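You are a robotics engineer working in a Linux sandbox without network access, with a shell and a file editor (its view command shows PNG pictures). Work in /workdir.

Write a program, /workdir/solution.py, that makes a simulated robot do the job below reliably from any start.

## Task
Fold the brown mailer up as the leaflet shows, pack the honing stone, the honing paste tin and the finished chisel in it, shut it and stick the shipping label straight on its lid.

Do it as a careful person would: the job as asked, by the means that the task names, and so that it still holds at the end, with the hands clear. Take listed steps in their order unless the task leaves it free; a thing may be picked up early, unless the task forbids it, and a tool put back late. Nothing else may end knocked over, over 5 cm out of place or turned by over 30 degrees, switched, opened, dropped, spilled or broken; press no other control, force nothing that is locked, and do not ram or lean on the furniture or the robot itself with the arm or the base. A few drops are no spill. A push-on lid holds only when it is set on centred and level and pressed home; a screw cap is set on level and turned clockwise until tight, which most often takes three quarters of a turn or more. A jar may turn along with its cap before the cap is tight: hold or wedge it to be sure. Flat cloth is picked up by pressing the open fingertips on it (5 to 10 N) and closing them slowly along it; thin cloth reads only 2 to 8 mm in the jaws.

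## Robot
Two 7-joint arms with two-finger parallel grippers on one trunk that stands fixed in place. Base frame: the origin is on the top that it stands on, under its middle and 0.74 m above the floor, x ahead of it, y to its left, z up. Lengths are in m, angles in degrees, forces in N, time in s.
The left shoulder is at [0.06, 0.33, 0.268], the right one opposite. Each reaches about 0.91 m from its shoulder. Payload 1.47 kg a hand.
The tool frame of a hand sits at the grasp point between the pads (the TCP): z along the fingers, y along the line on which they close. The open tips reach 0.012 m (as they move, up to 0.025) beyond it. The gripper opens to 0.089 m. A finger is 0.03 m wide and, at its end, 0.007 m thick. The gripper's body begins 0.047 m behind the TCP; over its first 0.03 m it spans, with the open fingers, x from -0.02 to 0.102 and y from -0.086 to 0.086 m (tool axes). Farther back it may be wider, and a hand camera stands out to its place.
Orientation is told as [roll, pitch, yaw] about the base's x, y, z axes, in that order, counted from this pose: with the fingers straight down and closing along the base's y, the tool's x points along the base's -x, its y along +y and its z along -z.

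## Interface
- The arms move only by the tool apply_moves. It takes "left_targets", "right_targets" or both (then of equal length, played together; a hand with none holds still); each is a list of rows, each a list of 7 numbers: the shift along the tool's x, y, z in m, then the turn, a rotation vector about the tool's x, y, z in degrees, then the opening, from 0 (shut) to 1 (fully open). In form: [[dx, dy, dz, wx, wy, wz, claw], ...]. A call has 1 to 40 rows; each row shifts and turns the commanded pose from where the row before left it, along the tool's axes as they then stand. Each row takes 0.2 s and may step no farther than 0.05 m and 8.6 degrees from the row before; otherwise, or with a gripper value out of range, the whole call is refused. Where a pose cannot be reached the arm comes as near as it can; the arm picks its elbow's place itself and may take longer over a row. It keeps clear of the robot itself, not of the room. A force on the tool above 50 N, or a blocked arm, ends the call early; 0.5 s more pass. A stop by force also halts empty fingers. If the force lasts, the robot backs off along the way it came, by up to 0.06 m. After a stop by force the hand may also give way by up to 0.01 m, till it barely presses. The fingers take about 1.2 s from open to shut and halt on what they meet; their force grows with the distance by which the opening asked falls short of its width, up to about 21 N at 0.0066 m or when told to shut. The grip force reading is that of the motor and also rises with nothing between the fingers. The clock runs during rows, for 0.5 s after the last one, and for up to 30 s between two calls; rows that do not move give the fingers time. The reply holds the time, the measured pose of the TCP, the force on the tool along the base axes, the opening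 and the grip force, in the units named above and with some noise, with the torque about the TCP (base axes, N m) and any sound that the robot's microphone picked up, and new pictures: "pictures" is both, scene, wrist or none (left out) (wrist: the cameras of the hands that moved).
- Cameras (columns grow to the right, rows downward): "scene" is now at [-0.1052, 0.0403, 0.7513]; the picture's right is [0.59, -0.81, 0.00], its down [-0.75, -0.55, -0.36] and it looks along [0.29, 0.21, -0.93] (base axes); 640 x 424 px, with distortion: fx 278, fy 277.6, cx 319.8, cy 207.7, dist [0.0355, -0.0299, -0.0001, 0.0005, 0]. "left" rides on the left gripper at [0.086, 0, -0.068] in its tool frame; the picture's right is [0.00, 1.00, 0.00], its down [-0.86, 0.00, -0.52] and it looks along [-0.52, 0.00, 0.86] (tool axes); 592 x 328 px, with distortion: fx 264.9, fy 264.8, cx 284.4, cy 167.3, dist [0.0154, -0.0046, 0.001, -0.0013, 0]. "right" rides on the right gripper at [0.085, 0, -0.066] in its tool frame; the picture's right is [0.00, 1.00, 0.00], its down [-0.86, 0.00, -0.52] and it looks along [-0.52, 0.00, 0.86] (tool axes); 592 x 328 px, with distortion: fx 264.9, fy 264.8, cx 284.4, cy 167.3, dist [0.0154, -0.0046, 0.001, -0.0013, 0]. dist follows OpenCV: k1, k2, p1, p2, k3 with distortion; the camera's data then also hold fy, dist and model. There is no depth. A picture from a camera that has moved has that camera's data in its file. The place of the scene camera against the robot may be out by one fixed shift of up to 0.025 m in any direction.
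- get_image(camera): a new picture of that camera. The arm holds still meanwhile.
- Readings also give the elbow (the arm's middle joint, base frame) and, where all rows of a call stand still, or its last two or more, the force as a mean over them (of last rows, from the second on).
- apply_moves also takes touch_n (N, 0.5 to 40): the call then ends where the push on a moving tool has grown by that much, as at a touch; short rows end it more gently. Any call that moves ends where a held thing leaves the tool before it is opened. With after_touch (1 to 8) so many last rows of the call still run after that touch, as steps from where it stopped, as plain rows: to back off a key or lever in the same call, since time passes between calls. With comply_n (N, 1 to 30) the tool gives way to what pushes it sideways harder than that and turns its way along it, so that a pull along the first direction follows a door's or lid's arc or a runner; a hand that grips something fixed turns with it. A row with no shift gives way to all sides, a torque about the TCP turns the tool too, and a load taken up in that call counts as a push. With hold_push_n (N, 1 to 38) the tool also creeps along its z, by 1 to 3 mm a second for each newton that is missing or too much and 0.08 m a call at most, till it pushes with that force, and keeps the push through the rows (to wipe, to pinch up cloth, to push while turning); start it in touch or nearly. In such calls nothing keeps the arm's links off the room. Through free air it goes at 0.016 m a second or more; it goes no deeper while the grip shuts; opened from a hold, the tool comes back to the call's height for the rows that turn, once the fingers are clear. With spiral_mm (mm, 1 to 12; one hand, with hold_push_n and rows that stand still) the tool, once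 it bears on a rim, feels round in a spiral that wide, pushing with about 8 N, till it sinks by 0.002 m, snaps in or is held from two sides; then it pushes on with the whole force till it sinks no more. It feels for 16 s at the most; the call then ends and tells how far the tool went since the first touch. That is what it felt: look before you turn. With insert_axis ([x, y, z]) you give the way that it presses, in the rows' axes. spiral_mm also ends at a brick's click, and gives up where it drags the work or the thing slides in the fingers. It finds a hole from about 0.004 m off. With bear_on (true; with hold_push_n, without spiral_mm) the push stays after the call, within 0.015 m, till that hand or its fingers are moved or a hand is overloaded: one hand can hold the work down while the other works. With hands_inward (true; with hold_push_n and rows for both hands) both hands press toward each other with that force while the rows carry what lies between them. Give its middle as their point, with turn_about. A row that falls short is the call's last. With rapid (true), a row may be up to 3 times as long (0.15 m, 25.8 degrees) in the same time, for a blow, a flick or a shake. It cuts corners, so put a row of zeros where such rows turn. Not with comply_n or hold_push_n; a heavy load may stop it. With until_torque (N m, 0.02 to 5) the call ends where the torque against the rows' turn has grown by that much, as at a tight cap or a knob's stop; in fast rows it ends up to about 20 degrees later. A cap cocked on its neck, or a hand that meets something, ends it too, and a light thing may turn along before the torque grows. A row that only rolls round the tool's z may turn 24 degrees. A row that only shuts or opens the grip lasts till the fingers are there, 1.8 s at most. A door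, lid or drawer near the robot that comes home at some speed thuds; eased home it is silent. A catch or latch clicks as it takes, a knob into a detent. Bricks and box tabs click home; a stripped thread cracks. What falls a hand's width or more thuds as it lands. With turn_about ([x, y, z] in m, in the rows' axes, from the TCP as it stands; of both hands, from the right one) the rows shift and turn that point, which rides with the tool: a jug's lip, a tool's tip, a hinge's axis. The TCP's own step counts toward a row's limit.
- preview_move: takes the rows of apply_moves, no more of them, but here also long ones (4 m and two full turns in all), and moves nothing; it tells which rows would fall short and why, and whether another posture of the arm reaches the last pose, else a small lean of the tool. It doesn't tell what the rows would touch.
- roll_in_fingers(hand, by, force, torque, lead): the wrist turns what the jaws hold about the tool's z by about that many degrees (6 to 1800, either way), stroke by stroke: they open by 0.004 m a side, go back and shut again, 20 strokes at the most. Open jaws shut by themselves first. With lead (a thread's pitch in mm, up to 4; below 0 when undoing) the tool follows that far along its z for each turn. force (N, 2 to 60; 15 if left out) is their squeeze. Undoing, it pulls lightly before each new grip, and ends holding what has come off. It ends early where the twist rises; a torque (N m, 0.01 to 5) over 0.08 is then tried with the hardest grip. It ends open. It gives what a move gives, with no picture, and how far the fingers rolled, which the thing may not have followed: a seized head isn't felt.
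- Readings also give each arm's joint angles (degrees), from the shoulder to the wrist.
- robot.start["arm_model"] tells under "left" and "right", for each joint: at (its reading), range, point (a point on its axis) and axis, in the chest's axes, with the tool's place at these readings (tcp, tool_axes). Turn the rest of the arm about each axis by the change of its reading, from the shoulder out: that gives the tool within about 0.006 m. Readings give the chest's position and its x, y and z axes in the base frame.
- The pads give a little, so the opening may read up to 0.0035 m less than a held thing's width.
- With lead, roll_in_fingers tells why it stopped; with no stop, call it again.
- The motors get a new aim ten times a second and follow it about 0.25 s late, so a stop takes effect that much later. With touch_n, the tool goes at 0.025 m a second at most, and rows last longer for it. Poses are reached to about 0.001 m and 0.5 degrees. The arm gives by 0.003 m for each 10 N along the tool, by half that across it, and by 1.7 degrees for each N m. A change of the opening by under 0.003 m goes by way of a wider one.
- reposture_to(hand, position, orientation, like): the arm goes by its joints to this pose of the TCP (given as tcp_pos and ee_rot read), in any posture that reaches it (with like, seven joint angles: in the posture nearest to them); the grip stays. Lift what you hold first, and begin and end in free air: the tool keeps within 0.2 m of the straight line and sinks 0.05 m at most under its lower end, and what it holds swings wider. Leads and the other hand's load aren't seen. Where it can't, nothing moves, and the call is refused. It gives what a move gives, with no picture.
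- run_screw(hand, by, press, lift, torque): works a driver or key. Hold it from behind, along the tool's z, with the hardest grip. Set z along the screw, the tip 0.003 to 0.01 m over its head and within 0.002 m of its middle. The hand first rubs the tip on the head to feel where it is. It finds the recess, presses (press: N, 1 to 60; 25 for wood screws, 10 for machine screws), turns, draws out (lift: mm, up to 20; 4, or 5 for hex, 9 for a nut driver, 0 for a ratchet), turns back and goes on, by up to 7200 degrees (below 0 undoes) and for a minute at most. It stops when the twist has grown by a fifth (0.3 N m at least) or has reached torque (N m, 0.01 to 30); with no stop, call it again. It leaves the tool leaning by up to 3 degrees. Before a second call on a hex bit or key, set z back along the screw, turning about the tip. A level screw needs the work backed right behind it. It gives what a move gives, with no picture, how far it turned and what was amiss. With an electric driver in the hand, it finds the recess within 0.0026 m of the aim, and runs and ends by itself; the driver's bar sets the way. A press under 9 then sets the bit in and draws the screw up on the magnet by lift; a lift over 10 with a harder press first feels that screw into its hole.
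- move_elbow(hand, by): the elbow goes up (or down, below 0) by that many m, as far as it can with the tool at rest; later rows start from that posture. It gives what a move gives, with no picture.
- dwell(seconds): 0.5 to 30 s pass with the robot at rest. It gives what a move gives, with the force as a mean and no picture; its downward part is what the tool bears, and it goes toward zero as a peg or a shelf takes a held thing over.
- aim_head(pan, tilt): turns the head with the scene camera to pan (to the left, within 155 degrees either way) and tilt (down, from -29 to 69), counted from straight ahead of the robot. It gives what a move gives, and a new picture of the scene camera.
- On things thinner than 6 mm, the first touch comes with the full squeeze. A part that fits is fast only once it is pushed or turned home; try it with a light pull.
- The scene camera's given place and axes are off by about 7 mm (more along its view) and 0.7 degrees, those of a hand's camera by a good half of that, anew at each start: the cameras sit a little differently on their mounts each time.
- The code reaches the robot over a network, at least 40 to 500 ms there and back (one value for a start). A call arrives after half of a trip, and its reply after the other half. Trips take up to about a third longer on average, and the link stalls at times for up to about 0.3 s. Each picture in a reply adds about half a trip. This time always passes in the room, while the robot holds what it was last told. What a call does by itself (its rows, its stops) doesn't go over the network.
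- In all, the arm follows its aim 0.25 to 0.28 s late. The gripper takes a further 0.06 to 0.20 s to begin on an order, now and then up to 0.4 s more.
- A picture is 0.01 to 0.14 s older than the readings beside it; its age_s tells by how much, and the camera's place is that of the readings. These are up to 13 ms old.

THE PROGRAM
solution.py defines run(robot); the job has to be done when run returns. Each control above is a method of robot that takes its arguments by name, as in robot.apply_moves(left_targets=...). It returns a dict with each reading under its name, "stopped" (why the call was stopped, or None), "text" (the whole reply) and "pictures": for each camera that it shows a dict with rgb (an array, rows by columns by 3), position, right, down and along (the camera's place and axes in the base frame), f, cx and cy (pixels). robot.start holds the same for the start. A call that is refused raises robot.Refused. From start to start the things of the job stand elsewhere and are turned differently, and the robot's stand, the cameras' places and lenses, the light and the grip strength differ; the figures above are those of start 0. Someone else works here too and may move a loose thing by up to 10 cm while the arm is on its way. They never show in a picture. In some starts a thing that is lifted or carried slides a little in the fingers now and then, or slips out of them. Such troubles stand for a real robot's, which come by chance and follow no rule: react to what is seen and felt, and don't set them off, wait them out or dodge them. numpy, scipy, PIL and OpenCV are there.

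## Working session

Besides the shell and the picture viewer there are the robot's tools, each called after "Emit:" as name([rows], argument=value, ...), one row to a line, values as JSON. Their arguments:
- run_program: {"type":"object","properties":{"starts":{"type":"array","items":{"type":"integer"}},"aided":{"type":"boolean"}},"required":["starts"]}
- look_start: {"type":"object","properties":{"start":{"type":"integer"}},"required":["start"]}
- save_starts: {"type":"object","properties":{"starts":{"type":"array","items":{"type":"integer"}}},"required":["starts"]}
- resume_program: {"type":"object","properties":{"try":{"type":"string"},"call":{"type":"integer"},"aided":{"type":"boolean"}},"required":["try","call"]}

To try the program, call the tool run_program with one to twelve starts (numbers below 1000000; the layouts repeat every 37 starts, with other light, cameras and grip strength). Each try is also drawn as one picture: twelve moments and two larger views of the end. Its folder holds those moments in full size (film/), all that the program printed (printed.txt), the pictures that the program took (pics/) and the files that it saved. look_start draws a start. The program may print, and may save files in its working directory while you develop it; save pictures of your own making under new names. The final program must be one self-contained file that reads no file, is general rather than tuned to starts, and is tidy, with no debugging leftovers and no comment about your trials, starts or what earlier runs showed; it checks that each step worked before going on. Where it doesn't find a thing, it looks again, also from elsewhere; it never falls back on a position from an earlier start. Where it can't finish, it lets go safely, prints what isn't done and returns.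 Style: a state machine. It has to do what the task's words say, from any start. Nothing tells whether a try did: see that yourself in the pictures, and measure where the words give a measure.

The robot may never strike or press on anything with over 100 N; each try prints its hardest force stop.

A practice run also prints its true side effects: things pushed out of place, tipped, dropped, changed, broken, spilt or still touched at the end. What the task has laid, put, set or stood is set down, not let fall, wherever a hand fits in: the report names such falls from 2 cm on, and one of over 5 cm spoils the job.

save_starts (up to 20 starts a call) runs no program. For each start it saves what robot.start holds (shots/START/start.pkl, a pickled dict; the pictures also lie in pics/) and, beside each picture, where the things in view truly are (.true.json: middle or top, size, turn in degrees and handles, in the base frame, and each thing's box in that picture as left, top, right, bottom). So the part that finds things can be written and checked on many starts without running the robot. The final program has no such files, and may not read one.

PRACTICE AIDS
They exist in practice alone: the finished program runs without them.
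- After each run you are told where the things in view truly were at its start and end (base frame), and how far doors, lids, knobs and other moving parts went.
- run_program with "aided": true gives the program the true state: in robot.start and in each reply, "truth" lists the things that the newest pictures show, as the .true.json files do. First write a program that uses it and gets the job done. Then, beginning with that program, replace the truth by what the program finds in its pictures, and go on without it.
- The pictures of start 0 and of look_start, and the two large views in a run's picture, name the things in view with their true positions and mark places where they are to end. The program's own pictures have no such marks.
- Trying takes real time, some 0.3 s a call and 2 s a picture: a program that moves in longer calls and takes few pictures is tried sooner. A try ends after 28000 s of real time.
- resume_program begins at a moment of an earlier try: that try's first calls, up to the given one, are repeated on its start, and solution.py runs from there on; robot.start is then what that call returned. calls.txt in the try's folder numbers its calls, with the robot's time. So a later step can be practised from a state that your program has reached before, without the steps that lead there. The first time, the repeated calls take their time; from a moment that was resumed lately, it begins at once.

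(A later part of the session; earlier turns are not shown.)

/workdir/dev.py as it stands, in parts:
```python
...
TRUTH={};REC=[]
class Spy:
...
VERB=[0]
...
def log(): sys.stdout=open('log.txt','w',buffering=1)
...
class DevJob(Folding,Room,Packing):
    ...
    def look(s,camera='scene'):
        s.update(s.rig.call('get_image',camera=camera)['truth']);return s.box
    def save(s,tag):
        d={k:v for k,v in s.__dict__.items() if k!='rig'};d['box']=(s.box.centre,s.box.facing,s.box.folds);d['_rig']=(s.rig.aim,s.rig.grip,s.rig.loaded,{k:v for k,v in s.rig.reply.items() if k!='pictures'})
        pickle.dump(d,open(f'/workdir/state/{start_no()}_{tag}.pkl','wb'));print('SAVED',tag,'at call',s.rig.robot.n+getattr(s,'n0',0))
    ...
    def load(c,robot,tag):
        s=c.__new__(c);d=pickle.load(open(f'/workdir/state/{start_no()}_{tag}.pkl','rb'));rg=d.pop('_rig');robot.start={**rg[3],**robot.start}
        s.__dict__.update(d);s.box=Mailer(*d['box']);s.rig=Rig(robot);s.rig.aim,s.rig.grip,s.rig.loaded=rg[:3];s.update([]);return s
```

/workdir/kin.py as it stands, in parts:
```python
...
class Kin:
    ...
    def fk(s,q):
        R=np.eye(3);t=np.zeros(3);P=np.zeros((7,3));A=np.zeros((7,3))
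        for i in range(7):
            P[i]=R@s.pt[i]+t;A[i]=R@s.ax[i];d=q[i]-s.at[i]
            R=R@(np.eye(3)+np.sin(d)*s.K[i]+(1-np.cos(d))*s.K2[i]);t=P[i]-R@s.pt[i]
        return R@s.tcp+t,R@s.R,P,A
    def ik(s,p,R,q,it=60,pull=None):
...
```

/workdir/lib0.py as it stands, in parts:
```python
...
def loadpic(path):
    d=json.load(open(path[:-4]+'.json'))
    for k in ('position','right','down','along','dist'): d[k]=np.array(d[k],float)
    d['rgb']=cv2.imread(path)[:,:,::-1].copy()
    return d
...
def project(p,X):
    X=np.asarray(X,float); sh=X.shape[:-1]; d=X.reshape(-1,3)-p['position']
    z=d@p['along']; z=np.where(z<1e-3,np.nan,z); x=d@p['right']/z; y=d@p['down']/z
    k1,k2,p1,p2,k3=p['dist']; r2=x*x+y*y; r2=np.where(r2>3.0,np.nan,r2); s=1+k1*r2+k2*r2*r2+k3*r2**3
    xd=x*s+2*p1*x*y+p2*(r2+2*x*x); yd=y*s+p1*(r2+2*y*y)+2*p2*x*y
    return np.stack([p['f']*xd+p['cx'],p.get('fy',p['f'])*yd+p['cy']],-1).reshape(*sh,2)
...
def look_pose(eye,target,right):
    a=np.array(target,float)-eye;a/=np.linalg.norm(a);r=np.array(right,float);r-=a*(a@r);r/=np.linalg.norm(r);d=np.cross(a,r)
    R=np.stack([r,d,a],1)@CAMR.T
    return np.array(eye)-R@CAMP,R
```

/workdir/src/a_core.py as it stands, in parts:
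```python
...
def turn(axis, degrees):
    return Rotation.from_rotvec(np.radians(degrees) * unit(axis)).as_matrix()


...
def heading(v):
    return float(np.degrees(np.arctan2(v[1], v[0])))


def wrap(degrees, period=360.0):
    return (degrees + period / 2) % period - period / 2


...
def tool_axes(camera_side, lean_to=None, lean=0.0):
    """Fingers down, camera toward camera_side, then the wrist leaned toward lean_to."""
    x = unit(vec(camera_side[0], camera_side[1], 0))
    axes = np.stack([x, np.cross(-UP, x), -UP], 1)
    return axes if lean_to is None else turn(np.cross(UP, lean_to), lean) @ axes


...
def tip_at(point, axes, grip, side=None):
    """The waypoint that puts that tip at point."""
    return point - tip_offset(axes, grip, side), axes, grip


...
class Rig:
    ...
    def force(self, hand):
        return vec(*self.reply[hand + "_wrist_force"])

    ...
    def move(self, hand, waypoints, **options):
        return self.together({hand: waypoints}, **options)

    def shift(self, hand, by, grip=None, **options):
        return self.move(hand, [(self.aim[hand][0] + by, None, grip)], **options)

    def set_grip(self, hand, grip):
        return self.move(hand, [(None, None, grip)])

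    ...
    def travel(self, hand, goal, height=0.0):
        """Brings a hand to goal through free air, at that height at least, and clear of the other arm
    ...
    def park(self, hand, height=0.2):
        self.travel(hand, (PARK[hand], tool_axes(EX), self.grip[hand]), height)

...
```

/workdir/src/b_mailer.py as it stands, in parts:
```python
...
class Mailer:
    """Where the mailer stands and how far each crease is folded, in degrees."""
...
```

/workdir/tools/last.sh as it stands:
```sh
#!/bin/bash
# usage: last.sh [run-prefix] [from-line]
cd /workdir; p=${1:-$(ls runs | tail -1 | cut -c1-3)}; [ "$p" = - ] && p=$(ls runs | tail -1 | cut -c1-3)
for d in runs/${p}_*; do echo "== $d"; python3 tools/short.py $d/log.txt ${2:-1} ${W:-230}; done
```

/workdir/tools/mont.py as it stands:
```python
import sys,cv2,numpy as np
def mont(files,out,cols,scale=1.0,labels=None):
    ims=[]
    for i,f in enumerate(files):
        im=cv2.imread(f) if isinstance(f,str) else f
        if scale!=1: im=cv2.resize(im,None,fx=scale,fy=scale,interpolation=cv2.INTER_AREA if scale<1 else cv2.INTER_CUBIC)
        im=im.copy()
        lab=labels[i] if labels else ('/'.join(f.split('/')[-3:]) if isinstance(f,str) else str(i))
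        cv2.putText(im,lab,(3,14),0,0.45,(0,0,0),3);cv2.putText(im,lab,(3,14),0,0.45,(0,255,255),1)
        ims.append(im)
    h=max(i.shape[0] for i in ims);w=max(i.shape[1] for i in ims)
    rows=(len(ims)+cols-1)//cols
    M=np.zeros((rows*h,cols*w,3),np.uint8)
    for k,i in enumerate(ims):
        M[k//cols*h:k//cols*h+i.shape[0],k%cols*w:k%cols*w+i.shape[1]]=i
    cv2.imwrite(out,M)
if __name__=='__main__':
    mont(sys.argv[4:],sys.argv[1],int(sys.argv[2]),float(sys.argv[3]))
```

View /workdir/runs/053_start33/film.png

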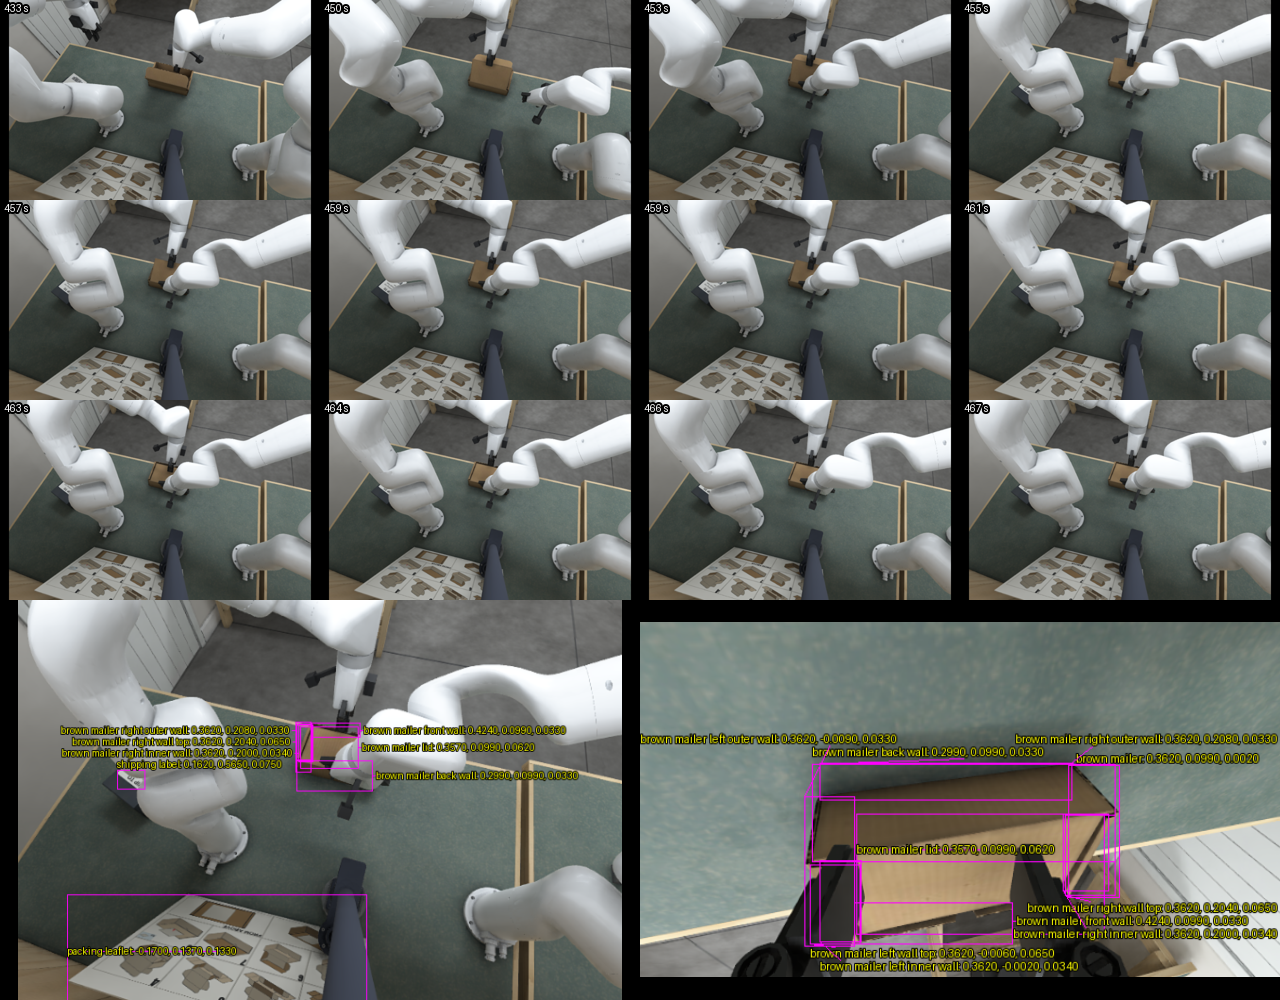

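```bash
cd /workdir
tail -3 runs/053_start33/calls.txt; python3 - <<'E'
import json,glob
for s in (0,33,5):
    for f in sorted(glob.glob(f'shots/{s}/pics/*.true.json')):
        d=json.load(open(f))
        L=d if isinstance(d,list) else d.get('things',d)
        for t in L:
            if 'label' in t['name'] or 'feeder' in t['name']: print(s,f[-22:],t)
E
cat > solution.py <<'E'
import sys; sys.path.insert(0,'/workdir')
from dev import *
from lib0 import look_pose
def run(robot):
    log();j=DevJob.load(Spy(robot),'shut');j.n0=295;t0=time.time();rig=j.rig
    try:
        rig.park('right')
        c=vec(*j.label['centre']);f=turn(UP,j.label['yaw']-90)[:,0];s=np.cross(UP,f)
        print(j.label)
        for eye,tg,r in ((c+0.16*UP+0.08*f,c,s),(c+0.03*UP+0.2*f-0.05*s,c,s),(c+0.06*UP+0.08*f-0.17*s,c+0.03*f,f)):
            p,R=look_pose(eye,tg,r)
            print(p,R[:,2],R[:,0])
            try:
                rig.travel('left',(p,R,1.0),0.2);j.look('left')
            except Failed as e: print(e)
    except Failed as e: print('FAILED',e)
    print(time.time()-t0)
E
python3 - <<'E'
import sys;sys.path.insert(0,'/workdir')
from dev import *
from lib0 import look_pose
c=vec(0.162,0.565,0.075);f=turn(UP,-19)[:,0];s=np.cross(UP,f)
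for eye,tg,r in ((c+0.16*UP+0.08*f,c,-s),(c+0.16*UP+0.08*f,c,s),(c+0.03*UP+0.2*f-0.05*s,c,s),(c+0.06*UP+0.08*f-0.17*s,c+0.03*f,f)):
    p,R=look_pose(eye,tg,r);print(p,R[:,2],R[:,0])
E
```

```text
293 465.4 s apply_moves
294 466.4 s apply_moves
295 466.5 s get_image
0 ics/000_left.true.json {'name': 'shipping label', 'centre': [0.156, 0.494, 0.075], 'size': [0.1, 0.1, 0.0], 'yaw': 85.0, 'tilt': 0, 'foot_top_z': [0.074, 0.076]}
0 cs/000_right.true.json {'name': 'shipping label', 'centre': [0.156, 0.494, 0.075], 'size': [0.1, 0.1, 0.0], 'yaw': 85.0, 'tilt': 0, 'foot_top_z': [0.074, 0.076]}
0 cs/000_scene.true.json {'name': 'shipping label', 'centre': [0.156, 0.494, 0.075], 'size': [0.1, 0.1, 0.0], 'yaw': 85.0, 'tilt': 0, 'foot_top_z': [0.074, 0.076], 'box': [224, 121, 250, 141]}
33 ics/000_left.true.json {'name': 'shipping label', 'centre': [0.162, 0.565, 0.075], 'size': [0.1, 0.1, 0.0], 'yaw': 71.0, 'tilt': 0, 'foot_top_z': [0.074, 0.076]}
33 cs/000_right.true.json {'name': 'shipping label', 'centre': [0.162, 0.565, 0.075], 'size': [0.1, 0.1, 0.0], 'yaw': 71.0, 'tilt': 0, 'foot_top_z': [0.074, 0.076]}
33 cs/000_scene.true.json {'name': 'shipping label', 'centre': [0.162, 0.565, 0.075], 'size': [0.1, 0.1, 0.0], 'yaw': 71.0, 'tilt': 0, 'foot_top_z': [0.074, 0.076], 'box': [122, 155, 160, 181]}
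5 ics/000_left.true.json {'name': 'shipping label', 'centre': [0.131, 0.128, 0.075], 'size': [0.1, 0.1, 0.0], 'yaw': 80.0, 'tilt': 0, 'foot_top_z': [0.074, 0.076]}
5 cs/000_right.true.json {'name': 'shipping label', 'centre': [0.131, 0.128, 0.075], 'size': [0.1, 0.1, 0.0], 'yaw': 80.0, 'tilt': 0, 'foot_top_z': [0.074, 0.076]}
5 cs/000_scene.true.json {'name': 'shipping label', 'centre': [0.131, 0.128, 0.075], 'size': [0.1, 0.1, 0.0], 'yaw': 80.0, 'tilt': 0, 'foot_top_z': [0.074, 0.076], 'box': [182, 264, 237, 324]}
[0.1616 0.5651 0.1604] [ 0.0744 -0.0256 -0.9969] [ 0.9426 -0.3246  0.0787]
[0.2269 0.5427 0.126 ] [-0.7987  0.275  -0.5352] [-0.5061  0.1743  0.8447]
[0.2551 0.5061 0.0521] [-0.7829  0.487   0.3871] [ 0.3081 -0.2371  0.9214]
[0.1825 0.4632 0.0657] [0.0929 0.9729 0.2121] [ 0.0705 -0.2189  0.9732]
```

```bash
cd /workdir; cat > solution.py <<'E'
import sys; sys.path.insert(0,'/workdir')
from dev import *
from lib0 import look_pose
def run(robot):
    log();j=DevJob.load(Spy(robot),'shut');j.n0=295;t0=time.time();rig=j.rig;VERB[0]=1
    try:
        rig.park('right')
        c=vec(*j.label['centre']);f=turn(UP,j.label['yaw']-90)[:,0];s=np.cross(UP,f)
        print(j.label)
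        p,R=look_pose(c+0.17*UP+0.085*f,c,-s)
        rig.travel('left',(p,R,1.0),0.2);j.look('left')
        for lean,d,h in ((45,0.12,0.03),(80,0.12,0.0),(90,0.11,-0.02)):
            R=tool_axes(-f,f,lean)
            if lean==45: rig.travel('left',(c+d*f+h*UP,R,0.3),0.2)
            else: rig.move('left',[(c+d*f+h*UP,R,0.3)])
            j.look('left')
    except Failed as e: print('FAILED',e)
    print(time.time()-t0)
E
python3 - <<'E'
import sys;sys.path.insert(0,'/workdir')
from dev import *
from kin import Kin
st=pickle.load(open('shots/33/start.pkl','rb'));k=Kin(st,'left');print(np.degrees(k.lim).round(0).T)
c=vec(0.162,0.565,0.075);f=turn(UP,-19)[:,0];s=np.cross(UP,f)
for cam in (-f,f,s,-s):
  q=np.radians(st['left_joint angles'])
  q,ok=k.ik(c+0.12*f+0.1*UP,tool_axes(f),q)
  for a in np.linspace(0,wrap(heading(cam)-heading(f)+(1 if cam@f<-.5 else 0)),12): q,ok=k.ik(c+0.12*f+0.1*UP,tool_axes(turn(UP,a)@f),q)
  for lean in range(0,91,15):
    q,ok=k.ik(c+0.12*f+0.1*UP*cos(lean),tool_axes(cam,f,lean),q)
    print(np.round(cam,1),lean,ok,np.degrees(q).round(0),k.fk(q)[2][3].round(2))
E
```

```text
[[-175. -116. -175.   -3. -175.  -95. -175.]
 [ 175.  118.  175.  181.  175.  178.  175.]]
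[-0.9  0.3 -0. ] 0 False [  58. -111.  -53.  146.  -70.  128. -175.] [-0.06  0.59  0.19]
[-0.9  0.3 -0. ] 15 True [  66. -100.  -58.  140.  -67.  132. -169.] [-0.02  0.62  0.25]
[-0.9  0.3 -0. ] 30 True [  74.  -90.  -66.  134.  -65.  137. -164.] [0.03 0.63 0.29]
[-0.9  0.3 -0. ] 45 True [  83.  -84.  -76.  127.  -63.  140. -160.] [0.07 0.62 0.31]
[-0.9  0.3 -0. ] 60 True [  92.  -80.  -89.  120.  -61.  144. -157.] [0.12 0.62 0.32]
[-0.9  0.3 -0. ] 75 True [ 103.  -80. -102.  112.  -59.  148. -154.] [0.17 0.6  0.31]
[-0.9  0.3 -0. ] 90 True [ 112.  -83. -114.  102.  -57.  152. -153.] [0.22 0.58 0.28]
[ 0.9 -0.3  0. ] 0 True [-22. -35. -19. 155. -13.  58. -51.] [-0.06  0.3   0.54]
[ 0.9 -0.3  0. ] 15 True [-22. -25. -11. 149. -18.  66. -42.] [-0.01  0.31  0.56]
[ 0.9 -0.3  0. ] 30 True [-22. -13.  -5. 143. -23.  74. -34.] [0.04 0.33 0.57]
[ 0.9 -0.3  0. ] 45 True [-20.   0.  -0. 136. -27.  82. -27.] [0.11 0.35 0.56]
[ 0.9 -0.3  0. ] 60 True [-19.  15.   2. 129. -31.  91. -20.] [0.18 0.37 0.54]
[ 0.9 -0.3  0. ] 75 True [-16.  30.   2. 120. -33. 100. -15.] [0.25 0.38 0.49]
[ 0.9 -0.3  0. ] 90 True [-13.  46.   0. 110. -34. 110. -13.] [0.3  0.39 0.43]
[ 0.3  0.9 -0. ] 0 True [-41. -33.  -1. 156.  -1.  57.  29.] [-0.03  0.26  0.54]
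[ 0.3  0.9 -0. ] 15 True [-43. -25.   9. 149. -10.  64.  41.] [0.01 0.27 0.56]
[ 0.3  0.9 -0. ] 30 True [-44. -14.  17. 143. -18.  72.  52.] [0.06 0.3  0.56]
[ 0.3  0.9 -0. ] 45 True [-44.   0.  23. 136. -27.  82.  63.] [0.11 0.35 0.56]
[ 0.3  0.9 -0. ] 60 True [-42.  16.  26. 128. -34.  95.  74.] [0.17 0.4  0.54]
[ 0.3  0.9 -0. ] 75 True [-37.  33.  24. 119. -39. 107.  82.] [0.23 0.43 0.49]
[ 0.3  0.9 -0. ] 90 True [-31.  49.  20. 109. -41. 118.  86.] [0.29 0.44 0.42]
[-0.3 -0.9  0. ] 0 True [  -4.  -40.  -36.  155.  -26.   62. -129.] [-0.1   0.35  0.52]
[-0.3 -0.9  0. ] 15 True [  -1.  -28.  -31.  148.  -26.   70. -124.] [-0.04  0.36  0.55]
[-0.3 -0.9  0. ] 30 True [   2.  -15.  -27.  142.  -27.   76. -120.] [0.03 0.36 0.56]
[-0.3 -0.9  0. ] 45 True [   4.    0.  -25.  136.  -27.   82. -117.] [0.11 0.35 0.56]
[-0.3 -0.9  0. ] 60 True [   6.   16.  -23.  129.  -27.   88. -115.] [0.19 0.34 0.54]
[-0.3 -0.9  0. ] 75 True [   7.   32.  -22.  121.  -26.   95. -113.] [0.26 0.33 0.49]
[-0.3 -0.9  0. ] 90 True [   7.   49.  -21.  112.  -26.  103. -113.] [0.31 0.32 0.43]
```

```bash
cd /workdir; sed -i 's/R=tool_axes(-f,f,lean)/R=tool_axes(s,f,lean)/; s/(45,0.12,0.03),(80,0.12,0.0),(90,0.11,-0.02)/(45,0.12,0.05),(75,0.12,0.02),(90,0.11,0.0),(96,0.11,-0.012)/' solution.py
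```

```text
(no output)
```

Emit:
resume_program(try="053_start33", call=295, aided=true)

```text
start 33: the program ran to its end; ended at 486 s after 11 calls; force stops 0; side effects: none; picture: runs/054_start33/film.png
truly, at the start (base frame, m): brown mailer middle [0.321, 0.116, 0.002], turned 90.0 degrees; honing stone middle [0.418, -0.334, 0.009], turned -102.0 degrees; brown mailer inside top [0.317, 0.116, 0.003], turned 90.0 degrees; honing paste tin middle [0.411, -0.218, 0.009], turned -25.0 degrees; finished chisel middle [0.256, -0.209, 0.01], turned -154.0 degrees; shipping label middle [0.162, 0.565, 0.075], turned 71.0 degrees; brown mailer right front ear middle [0.412, 0.248, 0.002], turned to -0.0 degrees (shut 90.0, open 0.0); brown mailer right outer wall middle [0.321, 0.256, 0.002], turned to 0.0 degrees (shut 90.0, open 0.0); brown mailer right wall top middle [0.321, 0.29, 0.002], turned to 0.0 degrees (shut 90.0, open 0.0); brown mailer left inner wall middle [0.32, -0.094, 0.002], turned to 0.0 degrees (shut 90.0, open 0.0); brown mailer right inner wall middle [0.321, 0.325, 0.002], turned to 0.0 degrees (shut 90.0, open 0.0); brown mailer front wall middle [0.413, 0.115, 0.002], turned to 0.0 degrees (shut 90.0, open 0.0); brown mailer left wall top middle [0.32, -0.059, 0.002], turned to 0.0 degrees (shut 90.0, open 0.0); brown mailer left front ear middle [0.412, -0.017, 0.002], turned to -0.0 degrees (shut 90.0, open 0.0); brown mailer right back ear middle [0.229, 0.248, 0.002], turned to 0.0 degrees (shut 90.0, open 0.0); brown mailer left outer wall middle [0.32, -0.024, 0.002], turned to 0.0 degrees (shut 90.0, open 0.0)
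truly, at the end (base frame, m): shipping label middle [0.162, 0.565, 0.075], turned 71.0 degrees; label feeder middle [0.131, 0.576, 0.038], turned 71.0 degrees; maple dowel middle [0.237, -0.622, 0.033], turned 90.0 degrees; maple dowel middle [0.237, -0.664, 0.033], turned 90.0 degrees; maple dowel middle [0.237, -0.706, 0.033], turned 90.0 degrees; dowel rack middle [0.237, -0.685, 0.011], turned 90.0 degrees; brown mailer right outer wall middle [0.362, 0.208, 0.033], turned to 89.6 degrees (shut 90.0, open 0.0); brown mailer right wall top middle [0.362, 0.204, 0.065], turned to 84.8 degrees (shut 90.0, open 0.0); brown mailer right inner wall middle [0.362, 0.2, 0.034], turned to 94.5 degrees (shut 90.0, open 0.0); maple dowel middle [0.237, -0.748, 0.033], turned 90.0 degrees; brown mailer back wall middle [0.299, 0.099, 0.033], turned to 87.4 degrees (shut 90.0, open 0.0); brown mailer lid middle [0.357, 0.099, 0.062], turned to 94.8 degrees (shut 90.0, open 0.0)
truly, parts that move: brown mailer right front ear turns from 90 (shut) to 0 (open) degrees: -0 at the start, -0 to 89.5 on the way, 89.5 at the end; brown mailer right outer wall turns from 90 (shut) to 0 (open) degrees: 0 at the start, 0 to 89.6 on the way, 89.6 at the end; brown mailer right wall top turns from 90 (shut) to 0 (open) degrees: 0 at the start, 0 to 84.8 on the way, 84.8 at the end; brown mailer left inner wall turns from 90 (shut) to 0 (open) degrees: 0 at the start, 0 to 95.2 on the way, 95.2 at the end; brown mailer right inner wall turns from 90 (shut) to 0 (open) degrees: 0 at the start, 0 to 94.5 on the way, 94.5 at the end; brown mailer front wall turns from 90 (shut) to 0 (open) degrees: 0 at the start, 0 to 88.2 on the way, 88 at the end; brown mailer left wall top turns from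 90 (shut) to 0 (open) degrees: 0 at the start, 0 to 84.1 on the way, 84.1 at the end; brown mailer left front ear turns from 90 (shut) to 0 (open) degrees: -0 at the start, -0 to 89.5 on the way, 89.5 at the end
```

```bash
cd /workdir; tools/last.sh 054 | cut -c1-200; ls runs/054_start33/pics/*.png; python3 tools/mont.py v/a.png 2 1.3 $(ls runs/054_start33/pics/*left.png)
```

```text
== runs/054_start33
#1 473s travel<park:300 r[357.3 -480.6 239.6] w61.7 T=[-0.01,0.01,0.03] q=[ 42 -52 -53 138 -39 82 10] {lid=95 front=88 +wall top=85 +front ear=90 +lid wing=89 -wall top=84 +inner=94 +outer=90 -front e
{name: shipping label,centre: [0.162,0.565,0.075],size: [0.1,0.1,0.0],yaw: 71.0,tilt: 0,foot_top_z: [0.074,0.076]}
#2 478s travel:285 l[164.8 564.1 171.1] w88.2 T=[-0.04,-0.01,0.01] q=[-55 -43 -13 162 -6 60 -82] {+back ear=90} 
#3 0s look:70 pic 
#4 482s travel:285 l[275.5 528 125.9] w26.6 T=[0.01,-0.02,0.01] q=[-76 5 56 136 -31 82 68] {back=87} 
#5 0s look:70 pic 
#6 484s l[274.7 528 96.1] T=[0.0,0.02,0.01] q=[-53 41 42 118 -45 114 90] 
#7 0s look:70 pic 
#8 485s l[266.1 530.3 75.4] T=[0.01,-0.02,-0.01] q=[-45 54 34 110 -46 124 94] 
#9 0s look:70 pic 
#10 486s l[266.2 529.8 67.2] F1.3,-1.0,15 w24.1 T=[-0.34,-0.64,-0.02] q=[-42 58 31 106 -46 127 95] 
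#11 0s look:70 pic 
21.365869522094727
runs/054_start33/pics/344_scene.png
runs/054_start33/pics/347_left.png
runs/054_start33/pics/349_left.png
runs/054_start33/pics/351_left.png
runs/054_start33/pics/353_left.png
runs/054_start33/pics/355_left.png
```

View /workdir/v/a.png

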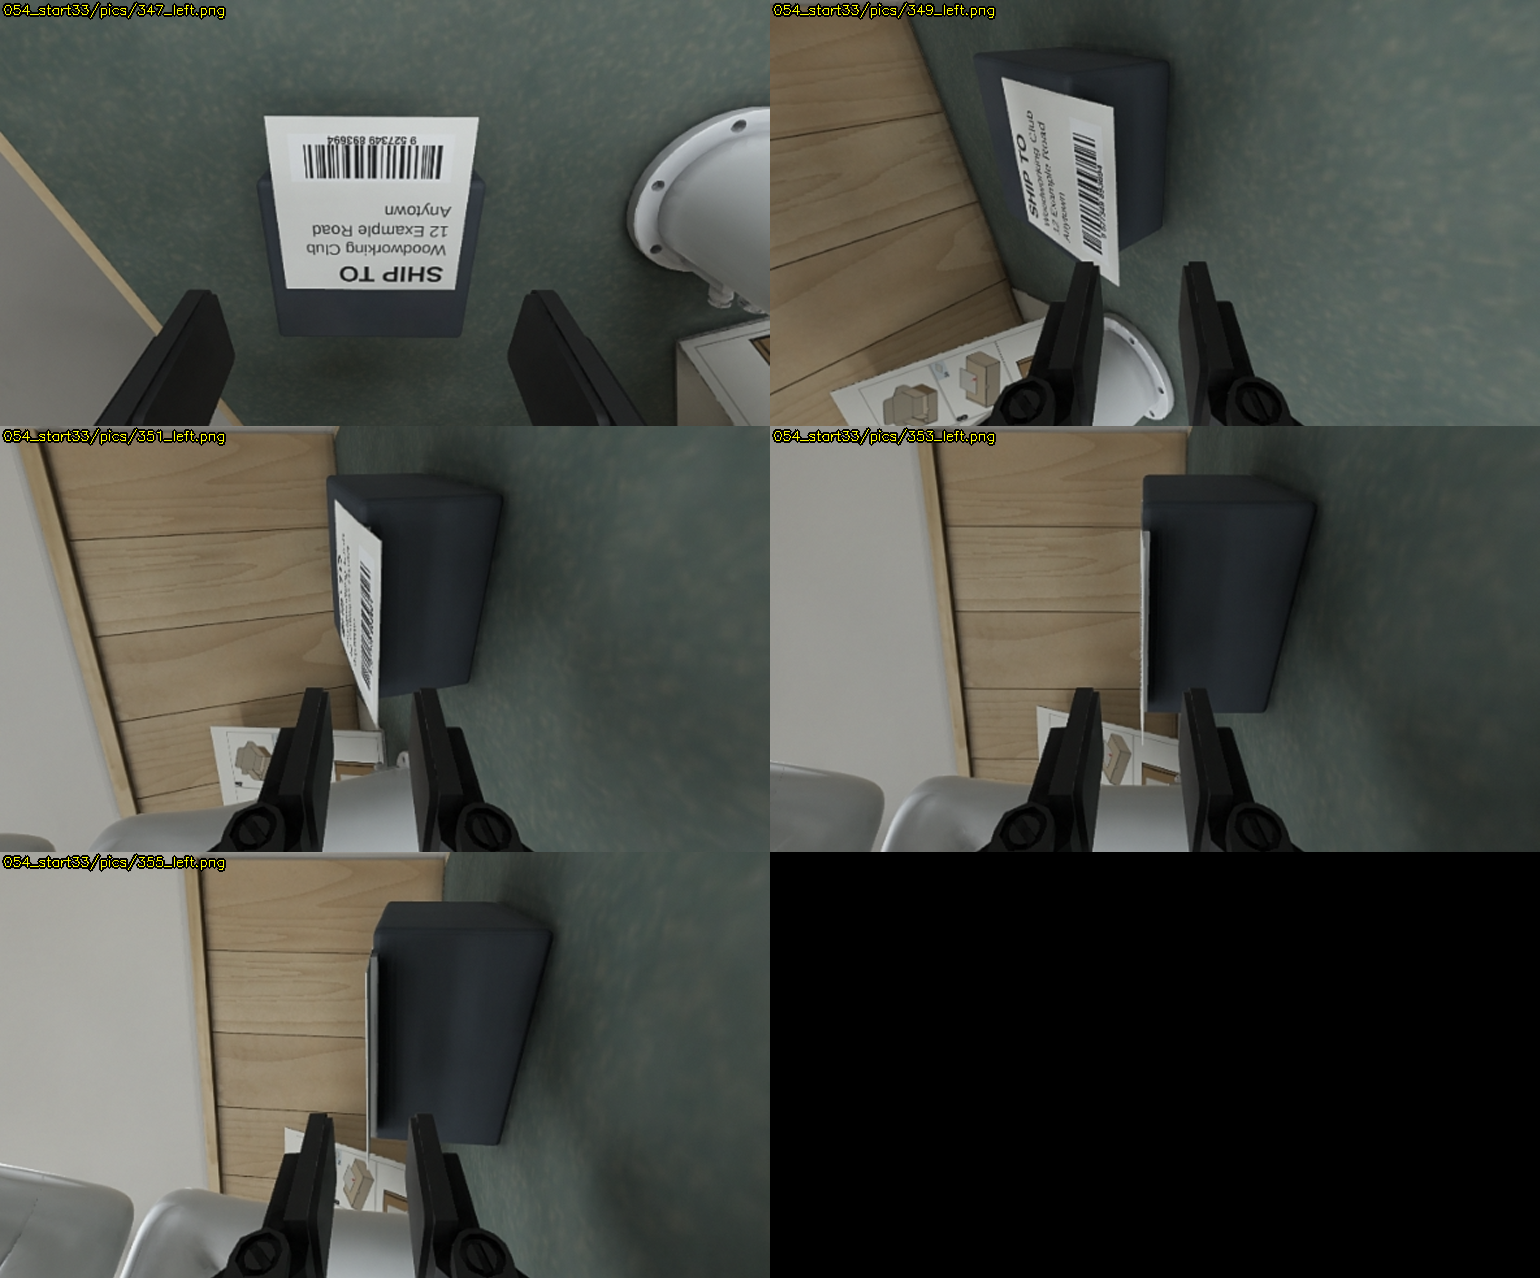

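```bash
cd /workdir
cat > solution.py <<'E'
import sys; sys.path.insert(0,'/workdir')
from dev import *
from lib0 import look_pose
def run(robot):
    log();j=DevJob.load(Spy(robot),'shut');j.n0=295;t0=time.time();rig=j.rig
    try:
        rig.park('right')
        c=vec(*j.label['centre']);f=turn(UP,j.label['yaw']-90)[:,0];s=np.cross(UP,f);box=j.box
        R=tool_axes(s,f,80)
        rig.travel('left',tip_at(c+0.085*f+0.03*UP,R,0.2),0.2)
        rig.move('left',[tip_at(c+0.07*f+0.002*UP,R,0.2),tip_at(c+0.038*f-0.001*UP,R,0.2)],step=0.015)
        j.look('left');rig.set_grip('left',0);j.look('left');print(TRUTH['shipping label'])
        for d in (0.01*f+0.008*UP,0.02*f+0.012*UP,0.05*f+0.02*UP,0.03*f+0.02*UP):
            rig.shift('left',d,step=0.006);j.look('left');print(TRUTH['shipping label'])
        R=tool_axes(box.y,box.x,75)
        rig.travel('left',tip_at(box.at(0.036,0.025,0.15),R,0));j.look('left');print(TRUTH['shipping label'])
        p,R=look_pose(box.at(-0.02,-0.2,0.2),box.at(0,0.025,0.12),box.x)
        rig.travel('right',(p,R,1));j.look('right');j.look()
        j.save('labelheld')
    except Failed as e: print('FAILED',e)
    print(time.time()-t0)
E
python3 - <<'E'
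import sys;sys.path.insert(0,'/workdir')
from dev import *
from lib0 import look_pose
box=Mailer((.362,.099),0)
for r in (box.x,-box.x):
  p,R=look_pose(box.at(-0.02,-0.2,0.2),box.at(0,0.025,0.12),r);print(p,R[:,2],R[:,0])
E
```

```text
[ 0.3506 -0.0176  0.1294] [0.0715 0.9771 0.2004] [-0.0431 -0.1977  0.9793]
[0.3506 0.0083 0.2021] [ 0.0715  0.6313 -0.7723] [-0.0431 -0.7716 -0.6347]
```

```bash
cd /workdir; sed -i 's/box.at(0,0.025,0.12),box.x)/box.at(0,0.025,0.12),-box.x)/; s/box.at(-0.02,-0.2,0.2)/box.at(-0.02,-0.24,0.2)/' solution.py
```

```text
(no output)
```

Emit:
resume_program(try="053_start33", call=295, aided=true)

```text
start 33: the program ran to its end; ended at 497 s after 20 calls; force stops 0; side effects: none; picture: runs/055_start33/film.png
truly, at the start (base frame, m): brown mailer middle [0.321, 0.116, 0.002], turned 90.0 degrees; honing stone middle [0.418, -0.334, 0.009], turned -102.0 degrees; brown mailer inside top [0.317, 0.116, 0.003], turned 90.0 degrees; honing paste tin middle [0.411, -0.218, 0.009], turned -25.0 degrees; finished chisel middle [0.256, -0.209, 0.01], turned -154.0 degrees; shipping label middle [0.162, 0.565, 0.075], turned 71.0 degrees; brown mailer right front ear middle [0.412, 0.248, 0.002], turned to -0.0 degrees (shut 90.0, open 0.0); brown mailer right outer wall middle [0.321, 0.256, 0.002], turned to 0.0 degrees (shut 90.0, open 0.0); brown mailer right wall top middle [0.321, 0.29, 0.002], turned to 0.0 degrees (shut 90.0, open 0.0); brown mailer left inner wall middle [0.32, -0.094, 0.002], turned to 0.0 degrees (shut 90.0, open 0.0); brown mailer right inner wall middle [0.321, 0.325, 0.002], turned to 0.0 degrees (shut 90.0, open 0.0); brown mailer front wall middle [0.413, 0.115, 0.002],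 turned to 0.0 degrees (shut 90.0, open 0.0); brown mailer left wall top middle [0.32, -0.059, 0.002], turned to 0.0 degrees (shut 90.0, open 0.0); brown mailer left front ear middle [0.412, -0.017, 0.002], turned to -0.0 degrees (shut 90.0, open 0.0); brown mailer right back ear middle [0.229, 0.248, 0.002], turned to 0.0 degrees (shut 90.0, open 0.0); brown mailer left outer wall middle [0.32, -0.024, 0.002], turned to 0.0 degrees (shut 90.0, open 0.0)
truly, at the end (base frame, m): brown mailer middle [0.362, 0.099, 0.002], turned 90.0 degrees; shipping label middle [0.383, 0.392, 0.075], turned 26.0 degrees; brown mailer lid middle [0.357, 0.099, 0.062], turned to 94.8 degrees (shut 90.0, open 0.0); brown mailer front wall middle [0.424, 0.099, 0.033], turned to 88.0 degrees (shut 90.0, open 0.0); brown mailer tuck flap middle [0.419, 0.099, 0.032], turned to 84.4 degrees (shut 90.0, open 0.0); brown mailer right wall top middle [0.362, 0.204, 0.065], turned to 84.8 degrees (shut 90.0, open 0.0); brown mailer right front ear middle [0.397, 0.204, 0.033], turned to 89.5 degrees (shut 90.0, open 0.0); brown mailer left wall top middle [0.362, -0.006, 0.065], turned to 84.1 degrees (shut 90.0, open 0.0); brown mailer right lid wing middle [0.358, 0.196, 0.039], turned to 89.1 degrees (shut 90.0, open 0.0); brown mailer right inner wall middle [0.362, 0.2, 0.034], turned to 94.5 degrees (shut 90.0, open 0.0); brown mailer right outer wall middle [0.362, 0.208, 0.033], turned to 89.6 degrees (shut 90.0, open 0.0); brown mailer left lid wing middle [0.357, 0.002, 0.039], turned to 89.1 degrees (shut 90.0, open 0.0); brown mailer back wall middle [0.299, 0.099, 0.033], turned to 87.4 degrees (shut 90.0, open 0.0); brown mailer left outer wall middle [0.362, -0.009, 0.033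], turned to 89.6 degrees (shut 90.0, open 0.0); brown mailer left inner wall middle [0.362, -0.002, 0.034], turned to 95.2 degrees (shut 90.0, open 0.0); label feeder middle [0.368, 0.422, 0.038], turned 26.0 degrees
truly, parts that move: brown mailer right front ear turns from 90 (shut) to 0 (open) degrees: -0 at the start, -0 to 89.5 on the way, 89.5 at the end; brown mailer right outer wall turns from 90 (shut) to 0 (open) degrees: 0 at the start, 0 to 89.6 on the way, 89.6 at the end; brown mailer right wall top turns from 90 (shut) to 0 (open) degrees: 0 at the start, 0 to 84.8 on the way, 84.8 at the end; brown mailer left inner wall turns from 90 (shut) to 0 (open) degrees: 0 at the start, 0 to 95.2 on the way, 95.2 at the end; brown mailer right inner wall turns from 90 (shut) to 0 (open) degrees: 0 at the start, 0 to 94.5 on the way, 94.5 at the end; brown mailer front wall turns from 90 (shut) to 0 (open) degrees: 0 at the start, 0 to 88 on the way, 88 at the end; brown mailer left wall top turns from 90 (shut) to 0 (open) degrees: 0 at the start, 0 to 84.1 on the way, 84.1 at the end; brown mailer left front ear turns from 90 (shut) to 0 (open) degrees: -0 at the start, -0 to 89.5 on the way, 89.5 at the end
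```

```bash
cd /workdir; tools/last.sh | grep -v "pic $" | cut -c1-200; d=$(ls -d runs/* | tail -1); python3 tools/mont.py v/a.png 3 0.9 $(ls $d/pics/*.png | tail -9)
```

```text
== runs/055_start33
#1 473s travel<park:300 r[357.1 -480.7 239.7] w61.7 {lid=95 front=88 tuck flap=84 +wall top=85 +lid wing=89 -wall top=84 +inner=94 +outer=90 -front ear=90 back=87 -inner=95 -outer=90} box(362 99 2 0 0
#2 478s travel:285 l[264.9 529.9 108.7] w17.4 
#3 479s l[221.4 544.4 78.9] 
#5 481s set_grip:233 l[221.4 544.6 81.4] F0.1,0.1,8 w0.8 
{name: shipping label,centre: [0.162,0.565,0.077],size: [0.1,0.1,0.0],yaw: 71.0,tilt: 0,foot_top_z: [0.074,0.079]}
#7 482s l[223.2 544.5 83.7] F-12,2.6,-6 w0.4 
{name: shipping label,centre: [0.165,0.565,0.078],size: [0.1,0.1,0.0],yaw: 71.0,tilt: 0,foot_top_z: [0.074,0.082]}
#9 484s l[246 537.1 93.5] F-5,1.5,-12 w3.5 
{name: shipping label,centre: [0.19,0.557,0.084],size: [0.1,0.1,0.0],yaw: 71.0,tilt: 0,foot_top_z: [0.074,0.093]}
#11 486s l[293.6 520.1 114.3] F-5,0.4,-16 w5.3 
{name: shipping label,centre: [0.24,0.539,0.097],size: [0.1,0.1,0.0],yaw: 71.0,tilt: 9,foot_top_z: [0.081,0.114]}
#13 489s l[323.2 510.2 135] F-3.0,0.9,-15 
{name: shipping label,centre: [0.272,0.53,0.11],size: [0.1,0.1,0.0],yaw: 67.0,tilt: 20,foot_top_z: [0.085,0.134]}
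#15 491s travel:285 l[425.8 342.5 153.3] F-1.0,-4.5,-0.9 w0.0 row 7 (left hand): the held thing left the tool
#16 493s travel:285 l[423.4 128.1 152.4] 
#17 0s look:70 pic {+front ear=90}
{name: shipping label,centre: [0.383,0.392,0.075],size: [0.1,0.1,0.0],yaw: 26.0,tilt: 0,foot_top_z: [0.074,0.076]}
#18 497s travel:285 r[346.1 -34.2 208.5] w88.7 
#19 0s look:70 pic {-lid wing=89}
SAVED labelheld at call 315
30.689767837524414
```

View /workdir/v/a.png

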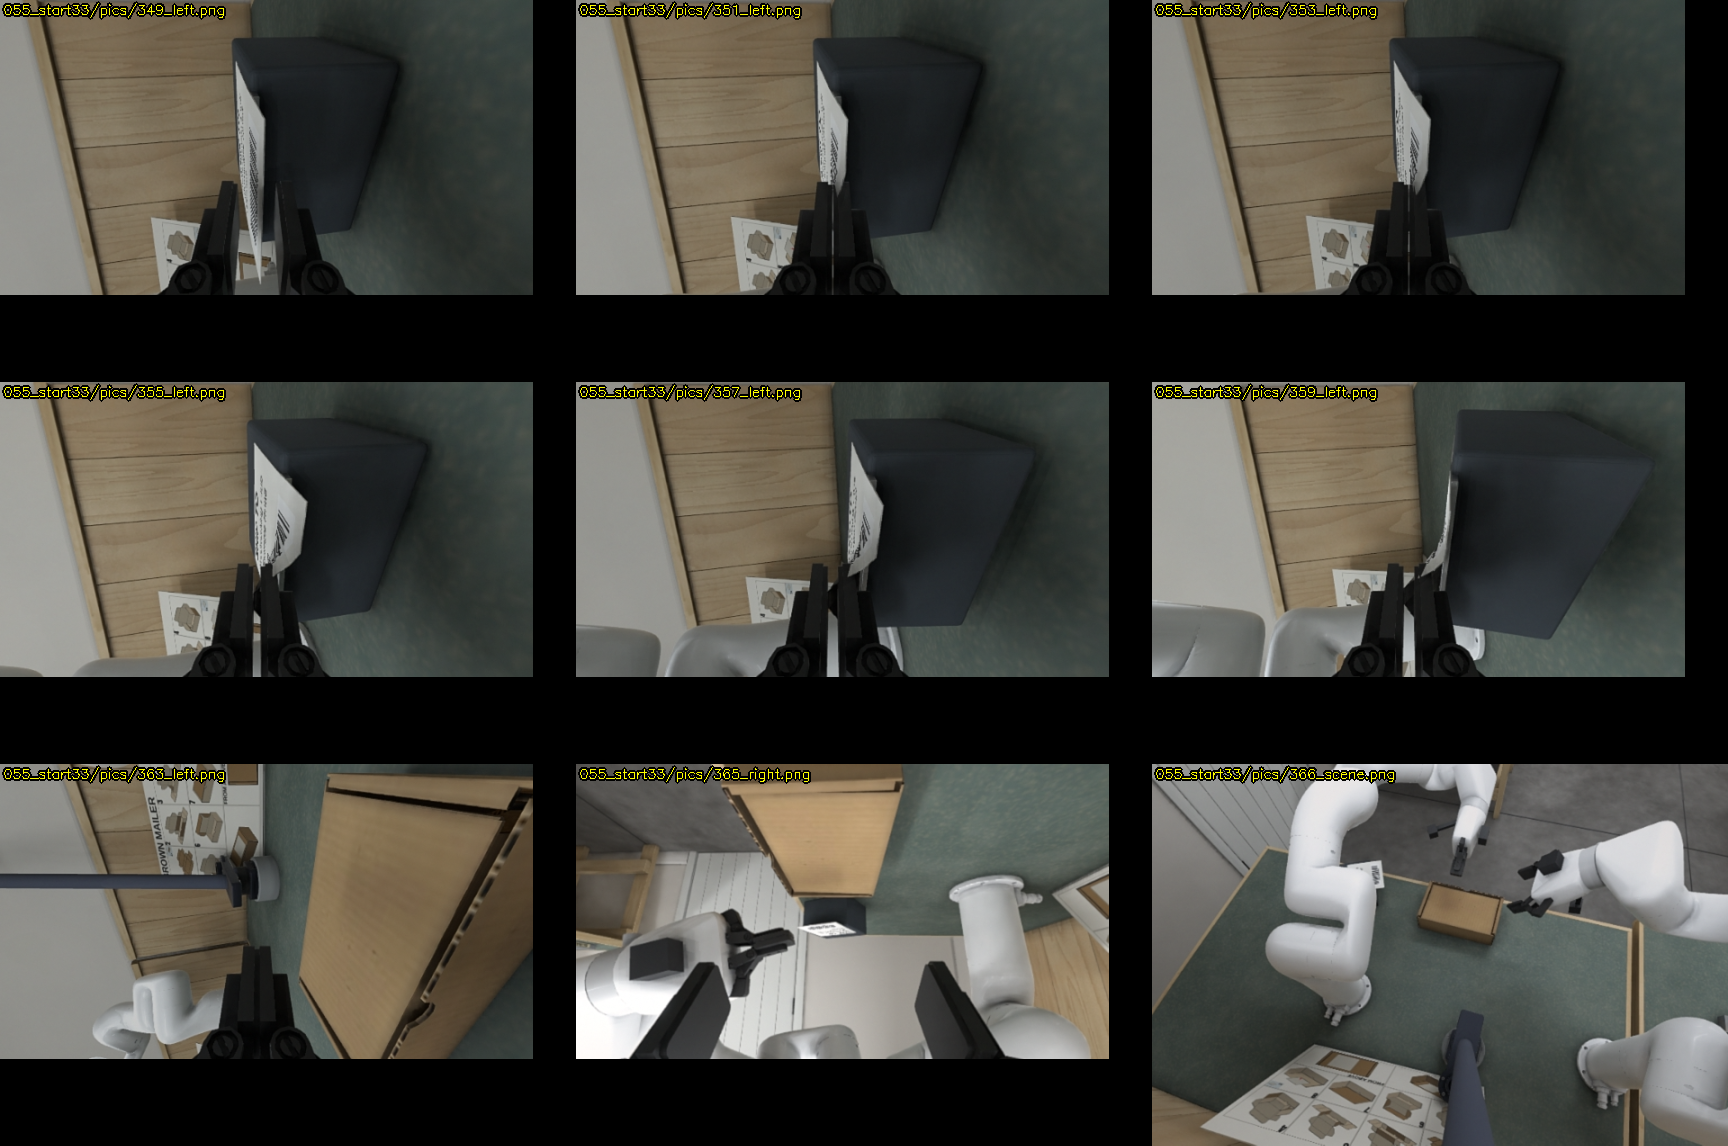

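```bash
cd /workdir
python3 - <<'E'
from lib0 import *
c=np.array([0.162,0.565,0.075]);a=np.radians(-19);f=np.array([np.cos(a),np.sin(a),0]);s=np.array([-f[1],f[0],0])
ims=[]
for path,box in (('runs/054_start33/pics/355_left.png',(240,50,340,250)),('runs/055_start33/pics/351_left.png',(240,50,340,250)),('runs/055_start33/pics/355_left.png',(255,50,355,250)),('runs/055_start33/pics/357_left.png',(255,50,355,250)),('runs/055_start33/pics/359_left.png',(255,50,355,250))):
    p=loadpic(path);im=(255*(p['rgb'][box[1]:box[3],box[0]:box[2],::-1]/255.)**0.6).astype(np.uint8);im=cv2.resize(im,None,fx=3.5,fy=3.5,interpolation=cv2.INTER_CUBIC)
    if len(ims)<2:
      for d in (0.026,0.034,0.042,0.05):
        u=(project(p,c+d*f+0.05*s)-box[:2]+.5)*3.5;cv2.circle(im,tuple(np.int32(u)),2,(0,0,255),-1)
    ims.append(im)
cv2.imwrite('v/a.png',np.hstack(ims))
E
```

```text
(no output)
```

View /workdir/v/a.png

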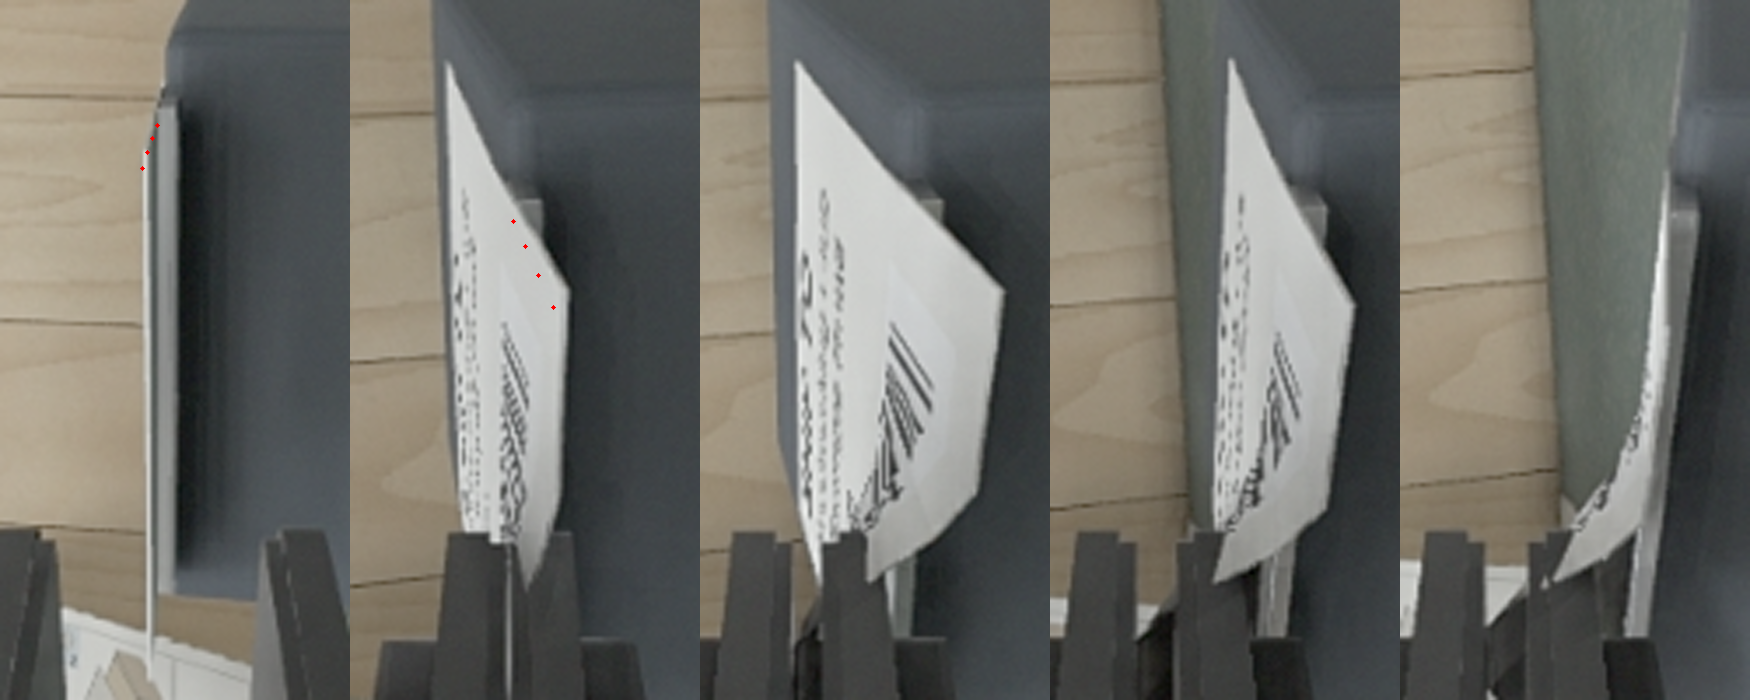

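```bash
cd /workdir; cat > solution.py <<'E'
import sys; sys.path.insert(0,'/workdir')
from dev import *
from lib0 import look_pose
def run(robot):
    log();j=DevJob.load(Spy(robot),'shut');j.n0=295;t0=time.time();rig=j.rig
    def L(): t=TRUTH['shipping label'];print('   label',t['centre'],t['yaw'],t['tilt'],t['foot_top_z'],'feeder',TRUTH.get('label feeder',{}).get('centre'))
    try:
        rig.park('right')
        c=vec(*j.label['centre']);f=turn(UP,j.label['yaw']-90)[:,0];s=np.cross(UP,f);box=j.box
        R=tool_axes(s,f,84)
        rig.travel('left',tip_at(c+0.085*f+0.03*UP,R,0.2),0.2)
        rig.move('left',[tip_at(c+0.07*f+0.002*UP,R,0.2),tip_at(c+0.040*f+0.001*UP,R,0.2)],step=0.015)
        rig.set_grip('left',0.08);rig.set_grip('left',0);j.look('left');L()
        lip=c+0.025*f
        def at(a,peeled,r=0.014): return tip_at(lip-peeled*f+arc(f,a,r+peeled)+0.001*UP*cos(a),tool_axes(s,f,min(84,90-a)),0)
        for a in (30,60,90):
            rig.move('left',[at(a-d,0) for d in (22,15,8,0)]);j.look('left');L()
        for p in np.arange(0.006,0.09,0.012):
            felt=rig.move('left',[at(90,p)],step=0.004,touch_n=9);j.look('left');L()
            if np.linalg.norm(rig.force('left'))>10:break
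        j.save('labelheld')
    except Failed as e: print('FAILED',e)
    print(time.time()-t0)
E
```

```text
(no output)
```

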